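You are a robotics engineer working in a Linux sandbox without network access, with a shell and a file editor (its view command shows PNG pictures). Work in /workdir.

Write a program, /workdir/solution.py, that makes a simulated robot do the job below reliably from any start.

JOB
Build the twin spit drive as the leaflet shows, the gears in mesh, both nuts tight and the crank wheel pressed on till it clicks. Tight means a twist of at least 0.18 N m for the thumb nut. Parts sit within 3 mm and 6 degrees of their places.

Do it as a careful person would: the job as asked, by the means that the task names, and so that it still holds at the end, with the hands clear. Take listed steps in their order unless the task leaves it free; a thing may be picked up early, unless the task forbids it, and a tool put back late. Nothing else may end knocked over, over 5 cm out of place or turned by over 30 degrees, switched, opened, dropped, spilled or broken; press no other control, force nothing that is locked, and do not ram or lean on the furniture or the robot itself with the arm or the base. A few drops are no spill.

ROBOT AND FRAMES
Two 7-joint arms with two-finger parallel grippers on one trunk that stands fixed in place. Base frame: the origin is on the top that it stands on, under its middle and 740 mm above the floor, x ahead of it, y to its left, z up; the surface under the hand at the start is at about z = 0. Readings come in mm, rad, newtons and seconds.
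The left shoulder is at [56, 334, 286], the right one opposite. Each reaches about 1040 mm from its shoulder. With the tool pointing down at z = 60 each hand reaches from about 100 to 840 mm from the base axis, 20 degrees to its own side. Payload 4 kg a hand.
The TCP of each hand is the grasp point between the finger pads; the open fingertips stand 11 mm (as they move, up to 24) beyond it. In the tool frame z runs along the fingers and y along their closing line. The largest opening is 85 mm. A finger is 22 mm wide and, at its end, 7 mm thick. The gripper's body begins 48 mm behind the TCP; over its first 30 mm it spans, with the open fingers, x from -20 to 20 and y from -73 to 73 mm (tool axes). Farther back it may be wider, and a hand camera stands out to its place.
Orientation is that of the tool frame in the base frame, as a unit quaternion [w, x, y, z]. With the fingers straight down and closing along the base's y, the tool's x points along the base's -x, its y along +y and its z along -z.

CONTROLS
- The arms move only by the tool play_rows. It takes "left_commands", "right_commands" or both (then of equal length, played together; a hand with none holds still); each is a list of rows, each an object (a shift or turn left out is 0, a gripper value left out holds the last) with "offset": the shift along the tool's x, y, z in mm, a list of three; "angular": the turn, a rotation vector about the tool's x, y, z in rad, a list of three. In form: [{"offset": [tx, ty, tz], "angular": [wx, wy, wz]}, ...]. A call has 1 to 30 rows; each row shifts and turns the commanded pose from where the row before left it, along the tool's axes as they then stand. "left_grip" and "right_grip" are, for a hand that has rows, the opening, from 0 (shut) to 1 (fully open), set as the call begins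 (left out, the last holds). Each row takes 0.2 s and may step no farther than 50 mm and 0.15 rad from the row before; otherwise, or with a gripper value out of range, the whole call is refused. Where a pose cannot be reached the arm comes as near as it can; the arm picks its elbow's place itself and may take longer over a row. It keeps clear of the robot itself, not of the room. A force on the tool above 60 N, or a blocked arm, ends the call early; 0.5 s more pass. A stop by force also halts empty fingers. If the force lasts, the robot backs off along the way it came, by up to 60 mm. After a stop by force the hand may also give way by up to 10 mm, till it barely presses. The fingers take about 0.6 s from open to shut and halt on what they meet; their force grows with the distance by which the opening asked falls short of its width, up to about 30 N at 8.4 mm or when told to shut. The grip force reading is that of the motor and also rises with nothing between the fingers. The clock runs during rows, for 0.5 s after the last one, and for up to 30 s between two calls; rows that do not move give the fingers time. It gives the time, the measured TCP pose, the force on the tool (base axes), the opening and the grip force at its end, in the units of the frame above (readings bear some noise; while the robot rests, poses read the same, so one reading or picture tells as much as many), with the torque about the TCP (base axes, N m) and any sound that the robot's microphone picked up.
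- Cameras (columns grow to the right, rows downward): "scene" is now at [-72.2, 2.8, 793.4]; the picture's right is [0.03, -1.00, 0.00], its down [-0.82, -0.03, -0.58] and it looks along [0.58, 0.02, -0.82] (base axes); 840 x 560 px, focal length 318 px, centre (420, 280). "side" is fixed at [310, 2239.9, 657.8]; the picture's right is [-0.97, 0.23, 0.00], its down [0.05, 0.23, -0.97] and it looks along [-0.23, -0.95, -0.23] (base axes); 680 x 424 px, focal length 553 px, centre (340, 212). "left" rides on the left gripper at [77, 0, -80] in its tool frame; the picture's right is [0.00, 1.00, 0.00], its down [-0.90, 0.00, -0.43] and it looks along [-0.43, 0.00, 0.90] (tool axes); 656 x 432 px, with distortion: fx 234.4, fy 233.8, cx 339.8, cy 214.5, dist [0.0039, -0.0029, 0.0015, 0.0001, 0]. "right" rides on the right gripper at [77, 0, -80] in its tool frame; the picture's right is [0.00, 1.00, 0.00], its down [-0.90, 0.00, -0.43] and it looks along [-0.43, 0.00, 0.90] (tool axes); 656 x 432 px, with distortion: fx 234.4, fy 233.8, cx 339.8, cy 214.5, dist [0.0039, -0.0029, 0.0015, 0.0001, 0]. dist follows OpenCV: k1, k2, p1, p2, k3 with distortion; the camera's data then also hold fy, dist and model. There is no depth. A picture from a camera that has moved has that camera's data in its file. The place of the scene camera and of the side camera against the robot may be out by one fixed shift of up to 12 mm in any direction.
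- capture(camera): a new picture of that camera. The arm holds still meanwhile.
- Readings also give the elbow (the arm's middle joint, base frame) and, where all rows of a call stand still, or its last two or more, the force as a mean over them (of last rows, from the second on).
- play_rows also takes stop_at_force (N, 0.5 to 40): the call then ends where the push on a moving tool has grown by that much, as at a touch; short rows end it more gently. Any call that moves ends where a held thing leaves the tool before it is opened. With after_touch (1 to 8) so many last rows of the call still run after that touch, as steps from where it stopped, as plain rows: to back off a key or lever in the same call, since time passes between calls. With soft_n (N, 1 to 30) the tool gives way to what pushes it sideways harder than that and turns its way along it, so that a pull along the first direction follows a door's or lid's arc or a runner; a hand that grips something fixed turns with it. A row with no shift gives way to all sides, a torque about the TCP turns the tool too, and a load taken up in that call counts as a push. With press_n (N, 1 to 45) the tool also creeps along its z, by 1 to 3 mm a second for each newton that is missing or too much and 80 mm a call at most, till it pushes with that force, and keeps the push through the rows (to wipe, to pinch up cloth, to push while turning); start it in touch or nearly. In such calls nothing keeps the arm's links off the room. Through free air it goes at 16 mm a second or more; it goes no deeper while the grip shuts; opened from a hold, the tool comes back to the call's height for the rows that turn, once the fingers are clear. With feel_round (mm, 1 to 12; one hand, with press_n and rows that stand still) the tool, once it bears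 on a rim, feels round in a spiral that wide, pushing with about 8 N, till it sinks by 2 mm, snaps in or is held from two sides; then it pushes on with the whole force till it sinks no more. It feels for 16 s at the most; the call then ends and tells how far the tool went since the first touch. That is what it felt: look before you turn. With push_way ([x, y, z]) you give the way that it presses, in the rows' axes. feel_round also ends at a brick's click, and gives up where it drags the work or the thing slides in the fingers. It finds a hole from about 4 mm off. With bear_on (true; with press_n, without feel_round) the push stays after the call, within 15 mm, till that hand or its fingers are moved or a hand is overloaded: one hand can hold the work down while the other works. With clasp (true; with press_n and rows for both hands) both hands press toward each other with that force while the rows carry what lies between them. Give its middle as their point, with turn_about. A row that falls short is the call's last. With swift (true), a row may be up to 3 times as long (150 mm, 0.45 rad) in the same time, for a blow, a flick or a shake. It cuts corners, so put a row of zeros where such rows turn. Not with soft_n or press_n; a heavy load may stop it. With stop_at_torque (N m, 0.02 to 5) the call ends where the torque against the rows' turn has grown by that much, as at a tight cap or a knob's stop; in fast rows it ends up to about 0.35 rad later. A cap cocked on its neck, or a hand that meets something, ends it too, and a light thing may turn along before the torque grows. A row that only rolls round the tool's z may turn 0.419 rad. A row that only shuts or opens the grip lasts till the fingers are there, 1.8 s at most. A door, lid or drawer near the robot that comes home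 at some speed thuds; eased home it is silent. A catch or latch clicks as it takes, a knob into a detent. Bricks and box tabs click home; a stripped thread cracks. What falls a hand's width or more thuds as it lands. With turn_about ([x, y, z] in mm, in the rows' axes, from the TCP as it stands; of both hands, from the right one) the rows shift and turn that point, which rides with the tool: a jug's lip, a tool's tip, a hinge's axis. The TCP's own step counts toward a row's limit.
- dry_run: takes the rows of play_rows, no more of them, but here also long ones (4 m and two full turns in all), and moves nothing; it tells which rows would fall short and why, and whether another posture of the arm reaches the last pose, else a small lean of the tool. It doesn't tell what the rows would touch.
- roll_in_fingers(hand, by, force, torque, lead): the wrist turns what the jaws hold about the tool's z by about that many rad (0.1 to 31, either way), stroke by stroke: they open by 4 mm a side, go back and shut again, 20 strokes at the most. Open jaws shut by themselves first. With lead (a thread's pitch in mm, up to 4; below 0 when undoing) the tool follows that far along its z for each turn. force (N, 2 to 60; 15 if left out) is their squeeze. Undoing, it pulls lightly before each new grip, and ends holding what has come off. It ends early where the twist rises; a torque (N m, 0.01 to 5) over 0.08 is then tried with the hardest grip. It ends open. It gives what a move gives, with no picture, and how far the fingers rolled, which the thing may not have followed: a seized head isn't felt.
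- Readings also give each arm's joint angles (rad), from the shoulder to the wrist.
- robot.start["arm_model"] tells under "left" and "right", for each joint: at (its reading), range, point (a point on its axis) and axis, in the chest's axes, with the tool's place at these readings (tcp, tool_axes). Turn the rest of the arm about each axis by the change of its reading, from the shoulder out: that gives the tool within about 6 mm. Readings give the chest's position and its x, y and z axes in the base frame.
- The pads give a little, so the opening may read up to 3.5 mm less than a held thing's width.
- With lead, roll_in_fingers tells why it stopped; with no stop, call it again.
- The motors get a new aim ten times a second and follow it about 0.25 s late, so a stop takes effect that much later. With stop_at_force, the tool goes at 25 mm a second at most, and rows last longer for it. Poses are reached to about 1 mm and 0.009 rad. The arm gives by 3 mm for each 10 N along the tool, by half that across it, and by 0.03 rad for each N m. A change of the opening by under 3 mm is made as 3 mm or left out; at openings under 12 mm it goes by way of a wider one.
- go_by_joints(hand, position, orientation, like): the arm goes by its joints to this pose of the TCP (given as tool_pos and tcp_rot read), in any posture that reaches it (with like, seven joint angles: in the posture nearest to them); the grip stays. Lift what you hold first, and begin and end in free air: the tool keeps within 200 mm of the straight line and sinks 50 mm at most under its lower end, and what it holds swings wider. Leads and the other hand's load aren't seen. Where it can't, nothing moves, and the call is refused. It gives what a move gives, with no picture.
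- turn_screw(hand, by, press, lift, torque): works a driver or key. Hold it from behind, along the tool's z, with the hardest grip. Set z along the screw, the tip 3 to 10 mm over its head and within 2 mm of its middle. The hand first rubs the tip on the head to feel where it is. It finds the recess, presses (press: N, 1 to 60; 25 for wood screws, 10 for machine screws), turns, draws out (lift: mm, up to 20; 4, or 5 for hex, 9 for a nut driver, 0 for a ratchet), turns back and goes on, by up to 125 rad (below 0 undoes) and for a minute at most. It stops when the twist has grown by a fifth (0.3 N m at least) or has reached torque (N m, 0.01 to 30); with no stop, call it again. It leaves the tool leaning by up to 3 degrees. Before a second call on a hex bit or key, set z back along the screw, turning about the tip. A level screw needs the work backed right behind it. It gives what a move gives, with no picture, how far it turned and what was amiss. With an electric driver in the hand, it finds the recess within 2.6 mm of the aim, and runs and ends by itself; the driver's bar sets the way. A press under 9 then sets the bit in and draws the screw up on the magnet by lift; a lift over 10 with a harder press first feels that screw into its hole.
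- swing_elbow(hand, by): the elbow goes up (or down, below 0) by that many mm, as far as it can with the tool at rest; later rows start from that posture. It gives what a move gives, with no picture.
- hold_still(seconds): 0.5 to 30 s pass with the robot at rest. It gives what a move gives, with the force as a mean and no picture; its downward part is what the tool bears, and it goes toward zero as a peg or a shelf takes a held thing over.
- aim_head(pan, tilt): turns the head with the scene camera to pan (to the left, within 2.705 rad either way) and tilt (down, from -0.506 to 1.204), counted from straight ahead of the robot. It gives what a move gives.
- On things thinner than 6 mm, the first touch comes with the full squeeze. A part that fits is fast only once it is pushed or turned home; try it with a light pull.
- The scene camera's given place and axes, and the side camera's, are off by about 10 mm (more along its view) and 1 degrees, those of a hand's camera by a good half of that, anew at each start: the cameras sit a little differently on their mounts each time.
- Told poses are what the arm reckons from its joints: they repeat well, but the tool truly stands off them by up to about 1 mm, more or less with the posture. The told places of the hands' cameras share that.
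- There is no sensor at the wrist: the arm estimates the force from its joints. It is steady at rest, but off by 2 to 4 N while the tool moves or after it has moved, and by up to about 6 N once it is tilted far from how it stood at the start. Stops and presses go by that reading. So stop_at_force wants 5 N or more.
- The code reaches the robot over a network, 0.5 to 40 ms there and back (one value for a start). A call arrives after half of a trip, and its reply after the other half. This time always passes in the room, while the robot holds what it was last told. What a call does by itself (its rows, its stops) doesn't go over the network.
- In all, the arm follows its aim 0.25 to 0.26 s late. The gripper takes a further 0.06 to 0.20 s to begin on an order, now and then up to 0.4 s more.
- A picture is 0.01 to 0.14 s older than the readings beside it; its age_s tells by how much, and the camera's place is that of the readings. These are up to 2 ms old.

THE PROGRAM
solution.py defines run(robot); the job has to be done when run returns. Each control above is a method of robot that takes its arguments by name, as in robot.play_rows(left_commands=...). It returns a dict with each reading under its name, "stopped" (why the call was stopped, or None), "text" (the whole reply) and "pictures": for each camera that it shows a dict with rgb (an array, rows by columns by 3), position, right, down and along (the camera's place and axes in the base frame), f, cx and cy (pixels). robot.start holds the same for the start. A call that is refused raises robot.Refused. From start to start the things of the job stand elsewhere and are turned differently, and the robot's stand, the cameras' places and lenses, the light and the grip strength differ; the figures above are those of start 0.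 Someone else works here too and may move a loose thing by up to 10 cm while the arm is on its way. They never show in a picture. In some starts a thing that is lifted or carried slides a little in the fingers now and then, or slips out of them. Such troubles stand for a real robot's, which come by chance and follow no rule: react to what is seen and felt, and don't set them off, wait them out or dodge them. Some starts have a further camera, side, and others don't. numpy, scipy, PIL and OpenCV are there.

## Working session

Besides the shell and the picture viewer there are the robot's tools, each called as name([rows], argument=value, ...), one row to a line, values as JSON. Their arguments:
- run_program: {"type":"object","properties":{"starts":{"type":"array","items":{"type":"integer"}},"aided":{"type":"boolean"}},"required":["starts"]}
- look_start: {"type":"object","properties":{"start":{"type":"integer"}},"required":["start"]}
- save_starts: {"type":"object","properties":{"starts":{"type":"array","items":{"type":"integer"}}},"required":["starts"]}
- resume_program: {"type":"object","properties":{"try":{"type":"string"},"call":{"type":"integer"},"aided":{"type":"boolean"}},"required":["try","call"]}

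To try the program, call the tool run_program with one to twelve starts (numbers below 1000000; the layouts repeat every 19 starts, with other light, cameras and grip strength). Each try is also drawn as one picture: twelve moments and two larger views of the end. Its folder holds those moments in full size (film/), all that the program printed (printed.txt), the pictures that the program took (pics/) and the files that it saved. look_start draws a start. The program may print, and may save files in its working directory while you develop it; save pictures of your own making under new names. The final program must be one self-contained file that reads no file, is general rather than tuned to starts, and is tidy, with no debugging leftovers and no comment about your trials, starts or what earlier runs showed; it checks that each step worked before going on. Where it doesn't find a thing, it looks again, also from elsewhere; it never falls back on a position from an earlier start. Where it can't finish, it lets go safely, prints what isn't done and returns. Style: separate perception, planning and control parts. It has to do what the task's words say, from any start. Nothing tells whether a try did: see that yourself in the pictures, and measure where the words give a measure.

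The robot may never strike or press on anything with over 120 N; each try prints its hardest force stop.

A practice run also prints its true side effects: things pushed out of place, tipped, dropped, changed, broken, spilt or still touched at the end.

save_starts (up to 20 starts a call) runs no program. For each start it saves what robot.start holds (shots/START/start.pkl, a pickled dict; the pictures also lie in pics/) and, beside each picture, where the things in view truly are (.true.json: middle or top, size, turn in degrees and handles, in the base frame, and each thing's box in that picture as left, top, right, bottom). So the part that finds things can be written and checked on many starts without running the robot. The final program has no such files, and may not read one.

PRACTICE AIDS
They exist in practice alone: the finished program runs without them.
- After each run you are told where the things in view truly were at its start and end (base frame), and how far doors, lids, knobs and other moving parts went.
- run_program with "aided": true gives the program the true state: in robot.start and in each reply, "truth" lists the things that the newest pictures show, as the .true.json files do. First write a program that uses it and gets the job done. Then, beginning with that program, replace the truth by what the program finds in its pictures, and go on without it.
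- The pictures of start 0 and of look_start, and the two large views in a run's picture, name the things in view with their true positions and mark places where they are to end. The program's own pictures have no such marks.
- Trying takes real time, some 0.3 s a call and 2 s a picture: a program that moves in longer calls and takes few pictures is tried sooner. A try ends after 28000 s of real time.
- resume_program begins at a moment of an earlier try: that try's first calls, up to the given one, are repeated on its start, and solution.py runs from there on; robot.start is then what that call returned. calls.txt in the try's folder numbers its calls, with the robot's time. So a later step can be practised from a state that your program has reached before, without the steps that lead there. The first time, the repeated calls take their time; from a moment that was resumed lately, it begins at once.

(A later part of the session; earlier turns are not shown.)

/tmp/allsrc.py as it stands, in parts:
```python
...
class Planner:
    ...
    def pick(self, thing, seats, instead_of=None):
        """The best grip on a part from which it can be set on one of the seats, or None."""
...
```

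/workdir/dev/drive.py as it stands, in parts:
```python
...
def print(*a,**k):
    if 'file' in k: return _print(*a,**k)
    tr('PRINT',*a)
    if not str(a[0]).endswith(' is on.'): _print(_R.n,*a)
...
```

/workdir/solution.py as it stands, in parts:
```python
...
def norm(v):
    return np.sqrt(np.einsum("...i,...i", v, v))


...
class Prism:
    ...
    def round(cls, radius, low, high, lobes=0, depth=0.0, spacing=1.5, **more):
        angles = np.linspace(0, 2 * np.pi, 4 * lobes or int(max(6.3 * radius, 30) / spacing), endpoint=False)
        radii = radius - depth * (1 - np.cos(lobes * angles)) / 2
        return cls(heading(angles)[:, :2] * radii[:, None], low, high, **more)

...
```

run_program(starts=[126,127,128,129,130,131,132,133,134,135,136,137])

```text
start 126: the program ran to its end; ended at 1061 s after 336 calls; force stops 0; side effects: none; picture: runs/027_start126/film.png
truly, at the start (base frame, mm): spit drive plate middle [399.0, 196.0, 30.0], turned -122.0 degrees; spit gear middle [815.0, 252.0, 31.0], turned 75.0 degrees; idler gear middle [745.0, 101.0, 19.0], turned 17.0 degrees; drive gear middle [688.0, 249.0, 35.0], turned -171.0 degrees; idler gear middle [641.0, 163.0, 22.0], turned -114.0 degrees; spit gear middle [596.0, 234.0, 31.0], turned -171.0 degrees; spacer sleeve middle [129.0, 229.0, 23.0], turned -97.0 degrees; spacer sleeve middle [224.0, 231.0, 9.0], turned -89.0 degrees; bearing bridge middle [78.0, 101.0, 24.0], turned -178.0 degrees; thumb nut middle [14.0, 259.0, 12.0], turned 23.0 degrees; thumb nut middle [66.0, 187.0, 17.0], turned -95.0 degrees; crank wheel middle [-23.0, 185.0, 27.0], turned 12.0 degrees; spit drive leaflet middle [437.0, -99.0, 133.0], turned 172.0 degrees
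truly, at the end (base frame, mm): spit drive plate middle [399.0, 196.0, 30.0], turned -122.0 degrees; spit gear middle [437.0, 264.0, 36.0], turned 4.0 degrees; idler gear middle [436.0, 219.0, 27.0], turned -43.0 degrees; drive gear middle [395.0, 198.0, 40.0], turned -167.0 degrees; idler gear middle [395.0, 152.0, 27.0], turned -94.0 degrees; spit gear middle [353.0, 131.0, 36.0], turned 136.0 degrees; spacer sleeve middle [329.0, 93.0, 28.0], turned 156.0 degrees; bearing bridge middle [395.0, 197.0, 44.0], turned -123.0 degrees; thumb nut middle [461.0, 303.0, 55.0], turned -30.0 degrees; thumb nut middle [329.0, 93.0, 55.0], turned -171.0 degrees; crank wheel middle [395.0, 198.0, 70.0], turned -79.0 degrees
The drive gear is on.
The spit gear is on.
The spit gear is on.
The idler gear is on.
The idler gear is on.
The spacer sleeve is on.
The spacer sleeve is on.
The bearing bridge is on.
The thumb nut stands under a twist of 0.57 N m.
The thumb nut is on.
The thumb nut stands under a twist of 0.64 N m.
The thumb nut is on.
The crank wheel is on.
The spit drive is built.

start 127: the program ran to its end; ended at 999 s after 322 calls; force stops 0; side effects: none; picture: runs/027_start127/film.png
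truly, at the start (base frame, mm): spit drive plate middle [392.0, -171.0, 30.0], turned 119.0 degrees; spit gear middle [-54.0, -126.0, 28.0], turned 57.0 degrees; idler gear middle [49.0, -134.0, 22.0], turned -80.0 degrees; drive gear middle [88.0, -210.0, 35.0], turned 0.0 degrees; idler gear middle [145.0, -53.0, 18.0], turned 89.0 degrees; spit gear middle [176.0, -252.0, 31.0], turned -127.0 degrees; spacer sleeve middle [778.0, -182.0, 23.0], turned 23.0 degrees; spacer sleeve middle [741.0, -186.0, 23.0], turned 180.0 degrees; bearing bridge middle [664.0, -129.0, 24.0], turned -1.0 degrees; thumb nut middle [650.0, -253.0, 17.0], turned 95.0 degrees; thumb nut middle [579.0, -218.0, 17.0], turned 150.0 degrees; crank wheel middle [750.0, -259.0, 27.0], turned 93.0 degrees; spit drive leaflet middle [390.0, 111.0, 133.0], turned -1.0 degrees; bridge board middle [663.0, -187.0, 10.0], turned -1.0 degrees
truly, at the end (base frame, mm): spit drive plate middle [392.0, -171.0, 30.0], turned 119.0 degrees; spit gear middle [433.0, -238.0, 36.0], turned -169.0 degrees; idler gear middle [355.0, -146.0, 27.0], turned -55.0 degrees; drive gear middle [396.0, -169.0, 40.0], turned 44.0 degrees; idler gear middle [393.0, -215.0, 27.0], turned -113.0 degrees; spit gear middle [358.0, -100.0, 36.0], turned -105.0 degrees; spacer sleeve middle [454.0, -278.0, 28.0], turned 81.0 degrees; spacer sleeve middle [336.0, -60.0, 28.0], turned -109.0 degrees; bearing bridge middle [395.0, -170.0, 44.0], turned -61.0 degrees; thumb nut middle [455.0, -278.0, 55.0], turned 81.0 degrees; thumb nut middle [336.0, -60.0, 55.0], turned 121.0 degrees; crank wheel middle [396.0, -169.0, 70.0], turned -169.0 degrees
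The drive gear is on.
The spit gear is on.
The spit gear is on.
Trying again: the idler gear is no longer where it was.
The idler gear is on.
The idler gear is on.
The spacer sleeve is on.
The spacer sleeve is on.
The bearing bridge is on.
The thumb nut stands under a twist of 0.44 N m.
The thumb nut is on.
The thumb nut stands under a twist of 0.46 N m.
The thumb nut is on.
The crank wheel is on.
The spit drive is built.

start 128: the program ran to its end; ended at 917 s after 304 calls; force stops 0; side effects: none; picture: runs/027_start128/film.png
truly, at the start (base frame, mm): spit drive plate middle [548.0, -38.0, 30.0], turned 25.0 degrees; spit gear middle [598.0, -475.0, 28.0], turned -17.0 degrees; idler gear middle [428.0, -448.0, 22.0], turned -178.0 degrees; drive gear middle [541.0, -369.0, 35.0], turned 91.0 degrees; idler gear middle [406.0, -265.0, 22.0], turned -161.0 degrees; spit gear middle [488.0, -267.0, 31.0], turned -127.0 degrees; spacer sleeve middle [590.0, 243.0, 23.0], turned 92.0 degrees; spacer sleeve middle [568.0, 185.0, 23.0], turned 124.0 degrees; bearing bridge middle [453.0, 259.0, 24.0], turned 98.0 degrees; thumb nut middle [531.0, 382.0, 17.0], turned 66.0 degrees; thumb nut middle [538.0, 127.0, 12.0], turned -84.0 degrees; crank wheel middle [574.0, 305.0, 27.0], turned 163.0 degrees; spit drive leaflet middle [271.0, 70.0, 133.0], turned 91.0 degrees; gear board middle [491.0, -370.0, 9.0], turned 91.0 degrees; bridge board middle [511.0, 268.0, 10.0], turned 98.0 degrees
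truly, at the end (base frame, mm): spit drive plate middle [548.0, -38.0, 30.0], turned 25.0 degrees; spit gear middle [479.0, -75.0, 36.0], turned 53.0 degrees; idler gear middle [576.0, -3.0, 27.0], turned -78.0 degrees; drive gear middle [550.0, -42.0, 40.0], turned 85.0 degrees; idler gear middle [504.0, -37.0, 27.0], turned 116.0 degrees; spit gear middle [621.0, -9.0, 36.0], turned -62.0 degrees; spacer sleeve middle [438.0, -94.0, 28.0], turned 106.0 degrees; spacer sleeve middle [662.0, 11.0, 28.0], turned 103.0 degrees; bearing bridge middle [550.0, -41.0, 44.0], turned 25.0 degrees; thumb nut middle [662.0, 11.0, 55.0], turned -2.0 degrees; thumb nut middle [437.0, -94.0, 55.0], turned -123.0 degrees; crank wheel middle [550.0, -42.0, 70.0], turned 99.0 degrees; green t-shirt middle [360.0, -683.0, 32.0], its own corners (two of the hem, then the upper outer ends) [[355.0, -604.0, 1.0], [364.0, -676.0, 1.0], [261.0, -732.0, 1.0], [436.0, -628.0, 1.0]], the middle of its top edge [337.0, -767.0, 5.0], 20% lying open; gear board middle [491.0, -370.0, 9.0], turned 91.0 degrees
The drive gear is on.
The spit gear is on.
The spit gear is on.
The idler gear is on.
The idler gear is on.
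The spacer sleeve is on.
The spacer sleeve is on.
The bearing bridge is on.
The thumb nut stands under a twist of 0.63 N m.
The thumb nut is on.
The thumb nut stands under a twist of 0.70 N m.
The thumb nut is on.
The crank wheel is on.
The spit drive is built.

start 129: the program ran to its end; ended at 985 s after 312 calls; force stops 0; side effects: none; picture: runs/027_start129/film.png
truly, at the start (base frame, mm): spit drive plate middle [500.0, -119.0, 30.0], turned 23.0 degrees; spit gear middle [559.0, -516.0, 27.0], turned 102.0 degrees; idler gear middle [394.0, -523.0, 22.0], turned 176.0 degrees; drive gear middle [494.0, -428.0, 35.0], turned 93.0 degrees; idler gear middle [370.0, -331.0, 22.0], turned 173.0 degrees; spit gear middle [521.0, -325.0, 31.0], turned -176.0 degrees; spacer sleeve middle [484.0, 203.0, 23.0], turned -173.0 degrees; spacer sleeve middle [496.0, 318.0, 23.0], turned -58.0 degrees; bearing bridge middle [394.0, 212.0, 24.0], turned 96.0 degrees; thumb nut middle [545.0, 335.0, 11.0], turned -49.0 degrees; thumb nut middle [455.0, 160.0, 17.0], turned -176.0 degrees; crank wheel middle [482.0, 267.0, 27.0], turned 96.0 degrees; bridge board middle [452.0, 219.0, 10.0], turned 96.0 degrees; gear board middle [444.0, -431.0, 9.0], turned 93.0 degrees; spit drive leaflet middle [179.0, -58.0, 133.0], turned 91.0 degrees
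truly, at the end (base frame, mm): spit drive plate middle [500.0, -119.0, 30.0], turned 23.0 degrees; spit gear middle [430.0, -154.0, 36.0], turned 177.0 degrees; idler gear middle [528.0, -85.0, 27.0], turned -140.0 degrees; drive gear middle [502.0, -123.0, 40.0], turned 53.0 degrees; idler gear middle [456.0, -116.0, 27.0], turned 127.0 degrees; spit gear middle [574.0, -92.0, 36.0], turned -138.0 degrees; bearing bridge middle [500.0, -123.0, 44.0], turned 23.0 degrees; thumb nut middle [388.0, -171.0, 55.0], turned -169.0 degrees; thumb nut middle [616.0, -74.0, 55.0], turned 165.0 degrees; crank wheel middle [502.0, -123.0, 70.0], turned 80.0 degrees; green t-shirt middle [310.0, -733.0, 32.0], its own corners (two of the hem, then the upper outer ends) [[305.0, -654.0, 1.0], [314.0, -726.0, 1.0], [211.0, -782.0, 1.0], [386.0, -678.0, 1.0]], the middle of its top edge [287.0, -817.0, 5.0], 20% lying open; gear board middle [444.0, -431.0, 9.0], turned 93.0 degrees
The drive gear is on.
The spit gear is on.
The spit gear is on.
The idler gear is on.
The idler gear is on.
The spacer sleeve is on.
The spacer sleeve is on.
The bearing bridge is on.
The thumb nut stands under a twist of 0.58 N m.
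The thumb nut is on.
The thumb nut stands under a twist of 0.49 N m.
The thumb nut is on.
The crank wheel is on.
The spit drive is built.

start 130: the program ran to its end; ended at 1077 s after 361 calls; force stops 0; side effects: none; picture: runs/027_start130/film.png
truly, at the start (base frame, mm): spit drive plate middle [488.0, 31.0, 30.0], turned -20.0 degrees; spit gear middle [529.0, -404.0, 31.0], turned 41.0 degrees; idler gear middle [366.0, -349.0, 23.0], turned -137.0 degrees; drive gear middle [477.0, -284.0, 35.0], turned 96.0 degrees; idler gear middle [356.0, -222.0, 22.0], turned -27.0 degrees; spit gear middle [466.0, -192.0, 31.0], turned 96.0 degrees; spacer sleeve middle [523.0, 185.0, 23.0], turned -116.0 degrees; spacer sleeve middle [472.0, 416.0, 23.0], turned 101.0 degrees; bearing bridge middle [443.0, 307.0, 24.0], turned 99.0 degrees; thumb nut middle [554.0, 363.0, 17.0], turned -35.0 degrees; thumb nut middle [546.0, 278.0, 17.0], turned 22.0 degrees; crank wheel middle [532.0, 437.0, 27.0], turned -53.0 degrees; gear board middle [427.0, -290.0, 9.0], turned 96.0 degrees; bridge board middle [500.0, 317.0, 10.0], turned 99.0 degrees; spit drive leaflet middle [180.0, 24.0, 133.0], turned 86.0 degrees
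truly, at the end (base frame, mm): spit drive plate middle [488.0, 32.0, 30.0], turned -20.0 degrees; spit gear middle [413.0, 55.0, 36.0], turned 44.0 degrees; idler gear middle [458.0, 64.0, 27.0], turned -23.0 degrees; drive gear middle [487.0, 28.0, 40.0], turned 99.0 degrees; idler gear middle [532.0, 37.0, 27.0], turned 106.0 degrees; spit gear middle [560.0, 0.0, 36.0], turned 87.0 degrees; spacer sleeve middle [603.0, -15.0, 28.0], turned -163.0 degrees; spacer sleeve middle [371.0, 71.0, 28.0], turned 69.0 degrees; bearing bridge middle [487.0, 28.0, 44.0], turned 159.0 degrees; thumb nut middle [370.0, 71.0, 55.0], turned -75.0 degrees; thumb nut middle [603.0, -15.0, 55.0], turned 3.0 degrees; crank wheel middle [487.0, 28.0, 70.0], turned -100.0 degrees; green t-shirt middle [310.0, -633.0, 32.0], its own corners (two of the hem, then the upper outer ends) [[305.0, -554.0, 1.0], [314.0, -626.0, 1.0], [211.0, -682.0, 1.0], [386.0, -578.0, 1.0]], the middle of its top edge [287.0, -717.0, 5.0], 20% lying open
The drive gear is on.
The spit gear is on.
The spit gear is on.
The idler gear is on.
Trying again: the idler gear has slipped out of the fingers.
Trying again: the idler gear has slipped out of the fingers.
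The idler gear is on.
The spacer sleeve is on.
The spacer sleeve is on.
The bearing bridge is on.
The thumb nut stands under a twist of 0.44 N m.
The thumb nut is on.
The thumb nut stands under a twist of 0.34 N m.
The thumb nut is on.
The crank wheel is on.
The spit drive is built.

start 131: the program ran to its end; ended at 975 s after 339 calls; force stops 0; side effects: none; picture: runs/027_start131/film.png
truly, at the start (base frame, mm): spit drive plate middle [509.0, 201.0, 30.0], turned 31.0 degrees; spit gear middle [231.0, -152.0, 31.0], turned 34.0 degrees; idler gear middle [168.0, -63.0, 22.0], turned -154.0 degrees; drive gear middle [309.0, -100.0, 35.0], turned 34.0 degrees; idler gear middle [256.0, 17.0, 22.0], turned 180.0 degrees; spit gear middle [386.0, -48.0, 31.0], turned 34.0 degrees; spacer sleeve middle [699.0, 309.0, 23.0], turned 162.0 degrees; spacer sleeve middle [750.0, 402.0, 23.0], turned -46.0 degrees; bearing bridge middle [719.0, 433.0, 24.0], turned 45.0 degrees; thumb nut middle [754.0, 258.0, 17.0], turned -32.0 degrees; thumb nut middle [896.0, 459.0, 12.0], turned 155.0 degrees; crank wheel middle [868.0, 352.0, 25.0], turned -97.0 degrees; spit drive leaflet middle [377.0, 449.0, 133.0], turned 46.0 degrees; gear board middle [281.0, -59.0, 9.0], turned 34.0 degrees
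truly, at the end (base frame, mm): spit drive plate middle [509.0, 201.0, 30.0], turned 31.0 degrees; spit gear middle [444.0, 157.0, 36.0], turned 95.0 degrees; idler gear middle [464.0, 197.0, 27.0], turned -78.0 degrees; drive gear middle [511.0, 198.0, 40.0], turned 37.0 degrees; idler gear middle [532.0, 238.0, 27.0], turned 156.0 degrees; spit gear middle [578.0, 238.0, 36.0], turned 93.0 degrees; bearing bridge middle [510.0, 198.0, 44.0], turned 31.0 degrees; thumb nut middle [617.0, 262.0, 55.0], turned -95.0 degrees; thumb nut middle [405.0, 133.0, 55.0], turned 159.0 degrees; crank wheel middle [511.0, 198.0, 70.0], turned -89.0 degrees; spit drive leaflet middle [377.0, 449.0, 133.0], turned 46.0 degrees
The drive gear is on.
The spit gear is on.
The spit gear is on.
The idler gear is on.
The idler gear is on.
The spacer sleeve is on.
The spacer sleeve is on.
The bearing bridge is on.
The thumb nut stands under a twist of 0.56 N m.
The thumb nut is on.
The thumb nut stands under a twist of 0.54 N m.
The thumb nut is on.
Trying again: the crank wheel is no longer where it was.
The crank wheel is on.
The spit drive is built.

start 132: the program ran to its end; ended at 1011 s after 347 calls; force stops 0; side effects: none; picture: runs/027_start132/film.png
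truly, at the start (base frame, mm): spit drive plate middle [541.0, 7.0, 30.0], turned -26.0 degrees; spit gear middle [476.0, -438.0, 31.0], turned -176.0 degrees; idler gear middle [424.0, -340.0, 22.0], turned -126.0 degrees; drive gear middle [590.0, -290.0, 35.0], turned -10.0 degrees; idler gear middle [511.0, -285.0, 22.0], turned 158.0 degrees; spit gear middle [620.0, -188.0, 28.0], turned -145.0 degrees; spacer sleeve middle [633.0, 184.0, 9.0], turned 92.0 degrees; spacer sleeve middle [600.0, 253.0, 23.0], turned -123.0 degrees; bearing bridge middle [452.0, 310.0, 24.0], turned 92.0 degrees; thumb nut middle [527.0, 457.0, 11.0], turned 8.0 degrees; thumb nut middle [516.0, 277.0, 17.0], turned 92.0 degrees; crank wheel middle [604.0, 323.0, 27.0], turned 157.0 degrees; bridge board middle [510.0, 312.0, 10.0], turned 92.0 degrees; spit drive leaflet middle [190.0, 53.0, 133.0], turned 87.0 degrees; gear board middle [511.0, -315.0, 9.0], turned 89.0 degrees
truly, at the end (base frame, mm): spit drive plate middle [541.0, 7.0, 30.0], turned -26.0 degrees; spit gear middle [609.0, -31.0, 36.0], turned -129.0 degrees; idler gear middle [585.0, 8.0, 27.0], turned -105.0 degrees; drive gear middle [539.0, 3.0, 40.0], turned -6.0 degrees; idler gear middle [514.0, 42.0, 27.0], turned 163.0 degrees; spit gear middle [468.0, 38.0, 36.0], turned -103.0 degrees; spacer sleeve middle [428.0, 57.0, 28.0], turned -103.0 degrees; spacer sleeve middle [651.0, -51.0, 28.0], turned -92.0 degrees; bearing bridge middle [538.0, 4.0, 44.0], turned 154.0 degrees; thumb nut middle [427.0, 57.0, 55.0], turned -87.0 degrees; thumb nut middle [651.0, -51.0, 55.0], turned 68.0 degrees; crank wheel middle [539.0, 3.0, 70.0], turned 119.0 degrees; green t-shirt middle [359.0, -633.0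, 32.0], its own corners (two of the hem, then the upper outer ends) [[355.0, -554.0, 1.0], [363.0, -626.0, 1.0], [261.0, -682.0, 1.0], [436.0, -578.0, 1.0]], the middle of its top edge [337.0, -717.0, 5.0], 20% lying open
The drive gear is on.
The spit gear is on.
The spit gear is on.
The idler gear is on.
The idler gear is on.
The spacer sleeve is on.
The spacer sleeve is on.
The bearing bridge is on.
Trying again: the thumb nut has slipped out of the fingers.
The thumb nut stands under a twist of 0.45 N m.
The thumb nut is on.
The thumb nut stands under a twist of 0.52 N m.
The thumb nut is on.
Trying again: the crank wheel has slipped out of the fingers.
The crank wheel is on.
The spit drive is built.

start 133: the program ran to its end; ended at 981 s after 324 calls; force stops 0; side effects: none; picture: runs/027_start133/film.png
truly, at the start (base frame, mm): spit drive plate middle [468.0, -11.0, 30.0], turned 153.0 degrees; spit gear middle [507.0, -431.0, 31.0], turned 54.0 degrees; idler gear middle [387.0, -394.0, 22.0], turned -124.0 degrees; drive gear middle [442.0, -201.0, 35.0], turned 113.0 degrees; idler gear middle [365.0, -287.0, 22.0], turned 129.0 degrees; spit gear middle [539.0, -212.0, 31.0], turned -178.0 degrees; spacer sleeve middle [460.0, 468.0, 9.0], turned -179.0 degrees; spacer sleeve middle [497.0, 351.0, 23.0], turned -144.0 degrees; bearing bridge middle [399.0, 312.0, 24.0], turned 94.0 degrees; thumb nut middle [528.0, 277.0, 18.0], turned -159.0 degrees; thumb nut middle [546.0, 362.0, 17.0], turned 159.0 degrees; crank wheel middle [551.0, 443.0, 25.0], turned 4.0 degrees; bridge board middle [457.0, 316.0, 10.0], turned 94.0 degrees; gear board middle [444.0, -306.0, 9.0], turned 83.0 degrees; spit drive leaflet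 middle [181.0, 11.0, 133.0], turned 86.0 degrees
truly, at the end (base frame, mm): spit drive plate middle [468.0, -11.0, 30.0], turned 153.0 degrees; spit gear middle [540.0, -43.0, 36.0], turned 90.0 degrees; idler gear middle [424.0, -12.0, 27.0], turned -94.0 degrees; drive gear middle [470.0, -8.0, 40.0], turned 146.0 degrees; idler gear middle [495.0, -47.0, 27.0], turned -148.0 degrees; spit gear middle [400.0, 28.0, 36.0], turned -137.0 degrees; spacer sleeve middle [581.0, -63.0, 28.0], turned -108.0 degrees; spacer sleeve middle [360.0, 48.0, 28.0], turned 45.0 degrees; bearing bridge middle [469.0, -7.0, 44.0], turned -27.0 degrees; thumb nut middle [359.0, 48.0, 55.0], turned 118.0 degrees; thumb nut middle [581.0, -63.0, 55.0], turned 162.0 degrees; crank wheel middle [470.0, -8.0, 70.0], turned -45.0 degrees; green t-shirt middle [309.0, -633.0, 32.0], its own corners (two of the hem, then the upper outer ends) [[305.0, -554.0, 1.0], [313.0, -626.0, 1.0], [211.0, -682.0, 1.0], [386.0, -578.0, 1.0]], the middle of its top edge [287.0, -717.0, 5.0], 20% lying open
The drive gear is on.
The spit gear is on.
The spit gear is on.
The idler gear is on.
The idler gear is on.
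The spacer sleeve is on.
The spacer sleeve is on.
The bearing bridge is on.
The thumb nut stands under a twist of 0.57 N m.
The thumb nut is on.
The thumb nut stands under a twist of 0.43 N m.
The thumb nut is on.
The crank wheel is on.
The spit drive is built.

start 134: the program ran to its end; ended at 954 s after 324 calls; force stops 0; side effects: none; picture: runs/027_start134/film.png
truly, at the start (base frame, mm): spit drive plate middle [497.0, 196.0, 30.0], turned -162.0 degrees; spit gear middle [306.0, -207.0, 31.0], turned -14.0 degrees; idler gear middle [245.0, -24.0, 22.0], turned 167.0 degrees; drive gear middle [369.0, -102.0, 35.0], turned 44.0 degrees; idler gear middle [312.0, 25.0, 22.0], turned 79.0 degrees; spit gear middle [435.0, -37.0, 31.0], turned 44.0 degrees; spacer sleeve middle [749.0, 396.0, 23.0], turned 148.0 degrees; spacer sleeve middle [782.0, 273.0, 9.0], turned 135.0 degrees; bearing bridge middle [716.0, 446.0, 24.0], turned 44.0 degrees; thumb nut middle [772.0, 339.0, 17.0], turned 44.0 degrees; thumb nut middle [815.0, 362.0, 17.0], turned -100.0 degrees; crank wheel middle [866.0, 445.0, 27.0], turned -13.0 degrees; spit drive leaflet middle [364.0, 427.0, 133.0], turned 39.0 degrees; gear board middle [334.0, -66.0, 9.0], turned 44.0 degrees
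truly, at the end (base frame, mm): spit drive plate middle [497.0, 196.0, 30.0], turned -162.0 degrees; spit gear middle [571.0, 225.0, 36.0], turned 53.0 degrees; idler gear middle [541.0, 189.0, 27.0], turned 131.0 degrees; drive gear middle [496.0, 200.0, 40.0], turned 108.0 degrees; idler gear middle [467.0, 165.0, 27.0], turned 120.0 degrees; spit gear middle [422.0, 175.0, 36.0], turned 50.0 degrees; spacer sleeve middle [379.0, 161.0, 28.0], turned 169.0 degrees; spacer sleeve middle [614.0, 238.0, 28.0], turned 11.0 degrees; bearing bridge middle [496.0, 199.0, 44.0], turned 18.0 degrees; thumb nut middle [378.0, 161.0, 55.0], turned 49.0 degrees; thumb nut middle [614.0, 239.0, 55.0], turned -167.0 degrees; crank wheel middle [496.0, 200.0, 70.0], turned -75.0 degrees; spit drive leaflet middle [364.0, 427.0, 133.0], turned 39.0 degrees
The drive gear is on.
The spit gear is on.
The spit gear is on.
The idler gear is on.
The idler gear is on.
The spacer sleeve is on.
The spacer sleeve is on.
The bearing bridge is on.
The thumb nut stands under a twist of 0.36 N m.
The thumb nut is on.
The thumb nut stands under a twist of 0.47 N m.
The thumb nut is on.
The crank wheel is on.
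The spit drive is built.

start 135: the program ran to its end; ended at 989 s after 317 calls; force stops 0; side effects: none; picture: runs/027_start135/film.png
truly, at the start (base frame, mm): spit drive plate middle [484.0, 138.0, 30.0], turned 85.0 degrees; spit gear middle [522.0, -307.0, 28.0], turned 49.0 degrees; idler gear middle [517.0, -109.0, 22.0], turned 85.0 degrees; drive gear middle [578.0, -168.0, 35.0], turned 86.0 degrees; idler gear middle [441.0, -278.0, 22.0], turned -119.0 degrees; spit gear middle [425.0, -100.0, 28.0], turned 21.0 degrees; spacer sleeve middle [615.0, 460.0, 13.0], turned 15.0 degrees; spacer sleeve middle [571.0, 578.0, 23.0], turned -31.0 degrees; bearing bridge middle [453.0, 462.0, 24.0], turned 92.0 degrees; thumb nut middle [546.0, 395.0, 17.0], turned -91.0 degrees; thumb nut middle [613.0, 521.0, 9.0], turned -104.0 degrees; crank wheel middle [544.0, 510.0, 27.0], turned 92.0 degrees; bridge board middle [511.0, 464.0, 10.0], turned 92.0 degrees; gear board middle [528.0, -165.0, 9.0], turned 86.0 degrees; spit drive leaflet middle [266.0, 250.0, 133.0], turned 85.0 degrees
truly, at the end (base frame, mm): spit drive plate middle [484.0, 138.0, 30.0], turned 85.0 degrees; spit gear middle [481.0, 59.0, 36.0], turned 75.0 degrees; idler gear middle [468.0, 178.0, 27.0], turned 106.0 degrees; drive gear middle [488.0, 137.0, 40.0], turned 87.0 degrees; idler gear middle [461.0, 100.0, 27.0], turned -53.0 degrees; spit gear middle [495.0, 215.0, 36.0], turned 51.0 degrees; spacer sleeve middle [477.0, 14.0, 28.0], turned 9.0 degrees; spacer sleeve middle [499.0, 261.0, 28.0], turned -5.0 degrees; bearing bridge middle [488.0, 137.0, 44.0], turned 84.0 degrees; thumb nut middle [499.0, 261.0, 55.0], turned -125.0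 degrees; thumb nut middle [477.0, 14.0, 55.0], turned 146.0 degrees; crank wheel middle [488.0, 137.0, 70.0], turned 85.0 degrees; green t-shirt middle [359.0, -483.0, 32.0], its own corners (two of the hem, then the upper outer ends) [[355.0, -404.0, 1.0], [363.0, -476.0, 1.0], [261.0, -532.0, 1.0], [436.0, -428.0, 1.0]], the middle of its top edge [337.0, -567.0, 5.0], 20% lying open; bridge board middle [510.0, 464.0, 10.0], turned 92.0 degrees; spit drive leaflet middle [266.0, 250.0, 133.0], turned 85.0 degrees
The drive gear is on.
Trying again: the spit gear is no longer where it was.
The spit gear is on.
The spit gear is on.
The idler gear is on.
The idler gear is on.
The spacer sleeve is on.
The spacer sleeve is on.
The bearing bridge is on.
The thumb nut stands under a twist of 0.41 N m.
The thumb nut is on.
The thumb nut stands under a twist of 0.51 N m.
The thumb nut is on.
The crank wheel is on.
The spit drive is built.

start 136: the program ran to its end; ended at 983 s after 311 calls; force stops 0; side effects: none; picture: runs/027_start136/film.png
truly, at the start (base frame, mm): spit drive plate middle [438.0, -177.0, 30.0], turned -123.0 degrees; spit gear middle [-55.0, -189.0, 28.0], turned -63.0 degrees; idler gear middle [15.0, -87.0, 22.0], turned -130.0 degrees; drive gear middle [88.0, -210.0, 35.0], turned 0.0 degrees; idler gear middle [155.0, -55.0, 19.0], turned 143.0 degrees; spit gear middle [193.0, -253.0, 31.0], turned 38.0 degrees; spacer sleeve middle [751.0, -151.0, 23.0], turned -25.0 degrees; spacer sleeve middle [608.0, -237.0, 23.0], turned 4.0 degrees; bearing bridge middle [715.0, -100.0, 24.0], turned 0.0 degrees; thumb nut middle [705.0, -263.0, 9.0], turned 122.0 degrees; thumb nut middle [771.0, -245.0, 17.0],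 turned 145.0 degrees; crank wheel middle [838.0, -185.0, 27.0], turned 88.0 degrees; spit drive leaflet middle [425.0, 163.0, 133.0], turned -14.0 degrees; bridge board middle [715.0, -158.0, 10.0], turned 0.0 degrees
truly, at the end (base frame, mm): spit drive plate middle [438.0, -178.0, 30.0], turned -123.0 degrees; spit gear middle [478.0, -109.0, 36.0], turned 45.0 degrees; idler gear middle [477.0, -156.0, 27.0], turned -5.0 degrees; drive gear middle [435.0, -175.0, 40.0], turned 55.0 degrees; idler gear middle [433.0, -221.0, 27.0], turned -58.0 degrees; spit gear middle [392.0, -241.0, 36.0], turned 66.0 degrees; spacer sleeve middle [503.0, -72.0, 28.0], turned -33.0 degrees; spacer sleeve middle [366.0, -279.0, 28.0], turned -89.0 degrees; bearing bridge middle [434.0, -176.0, 44.0], turned 57.0 degrees; thumb nut middle [503.0, -72.0, 55.0], turned 169.0 degrees; thumb nut middle [367.0, -279.0, 55.0], turned 25.0 degrees; crank wheel middle [435.0, -175.0, 70.0], turned 39.0 degrees
The drive gear is on.
The spit gear is on.
The spit gear is on.
The idler gear is on.
The idler gear is on.
The spacer sleeve is on.
The spacer sleeve is on.
The bearing bridge is on.
The thumb nut stands under a twist of 0.42 N m.
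The thumb nut is on.
The thumb nut stands under a twist of 0.40 N m.
The thumb nut is on.
The crank wheel is on.
The spit drive is built.

start 137: the program ran to its end; ended at 888 s after 304 calls; force stops 0; side effects: none; picture: runs/027_start137/film.png
truly, at the start (base frame, mm): spit drive plate middle [505.0, 45.0, 30.0], turned 165.0 degrees; spit gear middle [501.0, -378.0, 31.0], turned -9.0 degrees; idler gear middle [464.0, -265.0, 22.0], turned -53.0 degrees; drive gear middle [572.0, -271.0, 35.0], turned 83.0 degrees; idler gear middle [442.0, -158.0, 22.0], turned 17.0 degrees; spit gear middle [535.0, -152.0, 31.0], turned -10.0 degrees; spacer sleeve middle [506.0, 379.0, 23.0], turned -37.0 degrees; spacer sleeve middle [547.0, 493.0, 23.0], turned -40.0 degrees; bearing bridge middle [442.0, 416.0, 24.0], turned 75.0 degrees; thumb nut middle [563.0, 324.0, 17.0], turned 37.0 degrees; thumb nut middle [524.0, 255.0, 17.0], turned 61.0 degrees; crank wheel middle [606.0, 384.0, 24.0], turned -157.0 degrees; bridge board middle [498.0, 401.0, 10.0], turned 75.0 degrees; spit drive leaflet middle [185.0, 38.0, 133.0], turned 85.0 degrees; gear board middle [523.0, -265.0, 9.0], turned 83.0 degrees
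truly, at the end (base frame, mm): spit drive plate middle [505.0, 45.0, 30.0], turned 165.0 degrees; spit gear middle [582.0, 28.0, 36.0], turned -18.0 degrees; idler gear middle [538.0, 15.0, 27.0], turned -55.0 degrees; drive gear middle [506.0, 49.0, 40.0], turned 82.0 degrees; idler gear middle [462.0, 36.0, 27.0], turned 34.0 degrees; spit gear middle [430.0, 70.0, 36.0], turned 4.0 degrees; spacer sleeve middle [626.0, 16.0, 28.0], turned -98.0 degrees; spacer sleeve middle [386.0, 82.0, 28.0], turned 154.0 degrees; bearing bridge middle [507.0, 48.0, 44.0], turned -15.0 degrees; thumb nut middle [626.0, 16.0, 55.0], turned 19.0 degrees; thumb nut middle [386.0, 81.0, 55.0], turned 31.0 degrees; crank wheel middle [506.0, 49.0, 70.0], turned 129.0 degrees; green t-shirt middle [359.0, -583.0, 32.0], its own corners (two of the hem, then the upper outer ends) [[355.0, -504.0, 1.0], [363.0, -576.0, 1.0], [261.0, -632.0, 1.0], [436.0, -528.0, 1.0]], the middle of its top edge [337.0, -667.0, 5.0], 20% lying open; bridge board middle [498.0, 401.0, 10.0], turned 75.0 degrees
The drive gear is on.
The spit gear is on.
The spit gear is on.
The idler gear is on.
The idler gear is on.
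The spacer sleeve is on.
The spacer sleeve is on.
The bearing bridge is on.
The thumb nut stands under a twist of 0.62 N m.
The thumb nut is on.
The thumb nut stands under a twist of 0.42 N m.
The thumb nut is on.
The crank wheel is on.
The spit drive is built.
```

```bash
cd /workdir; cp solution.py dev/final_027.py
cat > dev/end027.py <<'E'
import numpy as np,glob,cv2,json
D={126:"399 196 -122|s 437 264 36 4|i 436 219 27 -43|d 395 198 40 -167|i 395 152 27 -94|s 353 131 36 136|l 329 93 28|b 395 197 44 -123|n 461 303 55|n 329 93 55|c 395 198 70",
127:"392 -171 119|s 433 -238 36 -169|i 355 -146 27 -55|d 396 -169 40 44|i 393 -215 27 -113|s 358 -100 36 -105|l 454 -278 28|l 336 -60 28|b 395 -170 44 -61|n 455 -278 55|n 336 -60 55|c 396 -169 70",
128:"548 -38 25|s 479 -75 36 53|i 576 -3 27 -78|d 550 -42 40 85|i 504 -37 27 116|s 621 -9 36 -62|l 438 -94 28|l 662 11 28|b 550 -41 44 25|n 662 11 55|n 437 -94 55|c 550 -42 70",
129:"500 -119 23|s 430 -154 36 177|i 528 -85 27 -140|d 502 -123 40 53|i 456 -116 27 127|s 574 -92 36 -138|b 500 -123 44 23|n 388 -171 55|n 616 -74 55|c 502 -123 70",
130:"488 32 -20|s 413 55 36 44|i 458 64 27 -23|d 487 28 40 99|i 532 37 27 106|s 560 0 36 87|l 603 -15 28|l 371 71 28|b 487 28 44 159|n 370 71 55|n 603 -15 55|c 487 28 70",
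131:"509 201 31|s 444 157 36 95|i 464 197 27 -78|d 511 198 40 37|i 532 238 27 156|s 578 238 36 93|b 510 198 44 31|n 617 262 55|n 405 133 55|c 511 198 70",
132:"541 7 -26|s 609 -31 36 -129|i 585 8 27 -105|d 539 3 40 -6|i 514 42 27 163|s 468 38 36 -103|l 428 57 28|l 651 -51 28|b 538 4 44 154|n 427 57 55|n 651 -51 55|c 539 3 70",
133:"468 -11 153|s 540 -43 36 90|i 424 -12 27 -94|d 470 -8 40 146|i 495 -47 27 -148|s 400 28 36 -137|l 581 -63 28|l 360 48 28|b 469 -7 44 -27|n 359 48 55|n 581 -63 55|c 470 -8 70",
134:"497 196 -162|s 571 225 36 53|i 541 189 27 131|d 496 200 40 108|i 467 165 27 120|s 422 175 36 50|l 379 161 28|l 614 238 28|b 496 199 44 18|n 378 161 55|n 614 239 55|c 496 200 70",
135:"484 138 85|s 481 59 36 75|i 468 178 27 106|d 488 137 40 87|i 461 100 27 -53|s 495 215 36 51|l 477 14 28|l 499 261 28|b 488 137 44 84|n 499 261 55|n 477 14 55|c 488 137 70",
136:"438 -178 -123|s 478 -109 36 45|i 477 -156 27 -5|d 435 -175 40 55|i 433 -221 27 -58|s 392 -241 36 66|l 503 -72 28|l 366 -279 28|b 434 -176 44 57|n 503 -72 55|n 367 -279 55|c 435 -175 70",
137:"505 45 165|s 582 28 36 -18|i 538 15 27 -55|d 506 49 40 82|i 462 36 27 34|s 430 70 36 4|l 626 16 28|l 386 82 28|b 507 48 44 -15|n 626 16 55|n 386 81 55|c 506 49 70"}
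S=dict(d=([(0,-4)],40),s=([(78.6,-4),(-78.6,-4)],36),i=([(39.3,20),(-39.3,20)],27),l=([(124,-4),(-124,-4)],28),b=([(0,-4)],44),n=([(124,-4),(-124,-4)],55),c=([(0,-4)],70))
tiles=[[],[]]
for k,v in D.items():
    f=v.split('|');x,y,a=map(float,f[0].split());t=np.radians(a);R=np.array([[np.cos(t),-np.sin(t)],[np.sin(t),np.cos(t)]])
    w=0;G=[]
    for p in f[1:]:
        p=p.split();q=np.array(list(map(float,p[1:])));sp,z=S[p[0]]
        w=max(w,np.hypot(min(np.linalg.norm(R@s+[x,y]-q[:2]) for s in sp),q[2]-z))
        if p[0]=='b': br=(q[3]-a+90)%180-90
        if p[0] in 'sid': G.append((p[0],q))
    ph=[]
    for n,q in G:
        if n=='i':
            for m,g in G:
                d=q[:2]-g[:2]
                if m!='i' and np.linalg.norm(d)<50:
                    b=np.degrees(np.arctan2(d[1],d[0]));ph.append((round(np.linalg.norm(d)),round(((16*(b-g[3])+10*(b+180-q[3]))%360-180)/360,2)))
    print(k,'worst %.1f mm'%w,'bridge skew',br,'pairs (distance, phase off mesh in pitches)',ph)
    L=[l.split() for l in open(f'/workdir/runs/027_start{k}/calls.txt')]
    pics=sorted(glob.glob(f'/workdir/runs/027_start{k}/pics/*.png'))
    im=cv2.imread(pics[-1])[0:330,48:608];im=cv2.resize(im,(448,264),interpolation=cv2.INTER_AREA);cv2.putText(im,str(k),(4,20),0,.7,(0,0,255),2);tiles[0].append(im)
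cv2.imwrite('/workdir/v/end027.png',np.vstack([np.hstack(tiles[0][i:i+3]) for i in range(0,12,3)]))
E
python dev/end027.py
```

```text
126 worst 1.3 mm bridge skew -1.0 pairs (distance, phase off mesh in pitches) [(45, np.float64(-0.08)), (46, np.float64(0.08)), (46, np.float64(0.03)), (47, np.float64(-0.01))]
127 worst 1.7 mm bridge skew 0.0 pairs (distance, phase off mesh in pitches) [(47, np.float64(-0.04)), (46, np.float64(-0.08)), (46, np.float64(-0.01)), (46, np.float64(-0.09))]
128 worst 0.9 mm bridge skew 0.0 pairs (distance, phase off mesh in pitches) [(47, np.float64(-0.04)), (45, np.float64(-0.13)), (45, np.float64(0.01)), (46, np.float64(0.05))]
129 worst 1.6 mm bridge skew 0.0 pairs (distance, phase off mesh in pitches) [(46, np.float64(0.05)), (47, np.float64(-0.1)), (46, np.float64(0.12)), (47, np.float64(-0.01))]
130 worst 1.4 mm bridge skew -1.0 pairs (distance, phase off mesh in pitches) [(46, np.float64(0.0)), (46, np.float64(0.04)), (46, np.float64(-0.03)), (46, np.float64(-0.13))]
131 worst 1.4 mm bridge skew 0.0 pairs (distance, phase off mesh in pitches) [(45, np.float64(0.03)), (47, np.float64(0.11)), (45, np.float64(0.02)), (46, np.float64(0.03))]
132 worst 1.4 mm bridge skew 0.0 pairs (distance, phase off mesh in pitches) [(46, np.float64(-0.07)), (46, np.float64(0.13)), (46, np.float64(0.1)), (46, np.float64(-0.09))]
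133 worst 1.1 mm bridge skew 0.0 pairs (distance, phase off mesh in pitches) [(46, np.float64(-0.02)), (47, np.float64(-0.06)), (45, np.float64(-0.02)), (46, np.float64(-0.02))]
134 worst 1.3 mm bridge skew 0.0 pairs (distance, phase off mesh in pitches) [(47, np.float64(0.13)), (46, np.float64(0.07)), (45, np.float64(0.0)), (46, np.float64(0.04))]
135 worst 1.0 mm bridge skew -1.0 pairs (distance, phase off mesh in pitches) [(46, np.float64(0.07)), (46, np.float64(0.18)), (46, np.float64(0.02)), (46, np.float64(-0.0))]
136 worst 1.4 mm bridge skew 0.0 pairs (distance, phase off mesh in pitches) [(47, np.float64(0.05)), (46, np.float64(-0.05)), (46, np.float64(-0.01)), (46, np.float64(0.06))]
137 worst 1.3 mm bridge skew 0.0 pairs (distance, phase off mesh in pitches) [(46, np.float64(0.02)), (47, np.float64(0.01)), (46, np.float64(0.1)), (47, np.float64(0.0))]
```

View /workdir/v/end027.png

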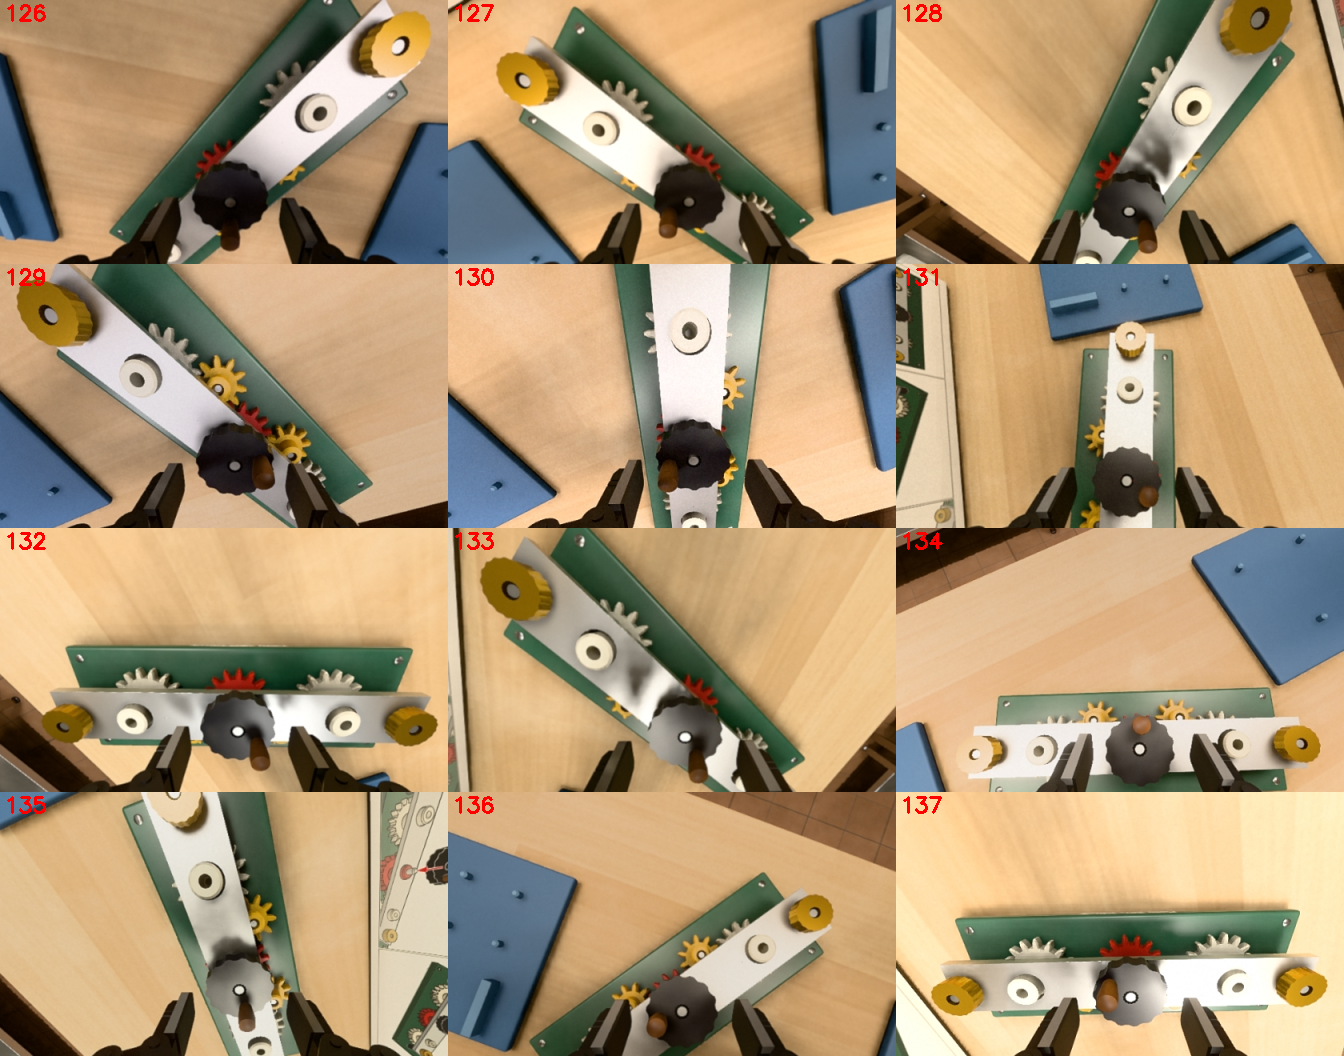

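```bash
cd /workdir; python - <<'E'
import glob,json,cv2,numpy as np
P={126:(399,196,-122),129:(500,-119,23),131:(509,201,31)}
rows=[]
for k,(x,y,a) in P.items():
    t=np.radians(a);R=np.array([[np.cos(t),-np.sin(t)],[np.sin(t),np.cos(t)]]);row=[]
    L=[l.split() for l in open(f'runs/027_start{k}/calls.txt')]
    for s in ((124,-4),(-124,-4)):
        p=np.r_[R@s+[x,y],28];c=[]
        for f in sorted(glob.glob(f'runs/027_start{k}/pics/*.json')):
            j=json.load(open(f))
            if 'position' not in j or not ('left' in f or 'right' in f): continue
            d=p-np.array(j['position']);v=np.array([d@j['right'],d@j['down'],d@j['along']])
            if v[2]<10: continue
            u=v[:2]/v[2]*j['f']+[j['cx'],j['cy']]
            if 40<u[0]<616 and 40<u[1]<330 and np.linalg.norm(d)<330:
                side=np.cross([0,0,1],np.r_[R[:,0],0]);c.append((f,u,v[2],np.linalg.norm(d[:2])/abs(d[2]),abs(d@side)/abs(d[2])))
        n=len(c);pick=[q for q in c if q[2]<230]
        # evenly over the later half of the run
        for f,u,z,_,_ in [pick[int(i)] for i in np.linspace(len(pick)*0.45,len(pick)-1,5)]:
            im=cv2.imread(f[:-5]+'.png');r=int(45*234/z);im=cv2.getRectSubPix(im,(2*r,2*r),tuple(map(float,u)));im=cv2.resize(im,(130,130),interpolation=cv2.INTER_CUBIC)
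            cv2.putText(im,f'{k}:{f.split("/")[-1][:3]}',(2,12),0,.42,(0,0,255),1);row.append(im)
    rows.append(np.hstack(row))
cv2.imwrite('v/sleeves.png',np.vstack(rows))
E
```

```text
(no output)
```

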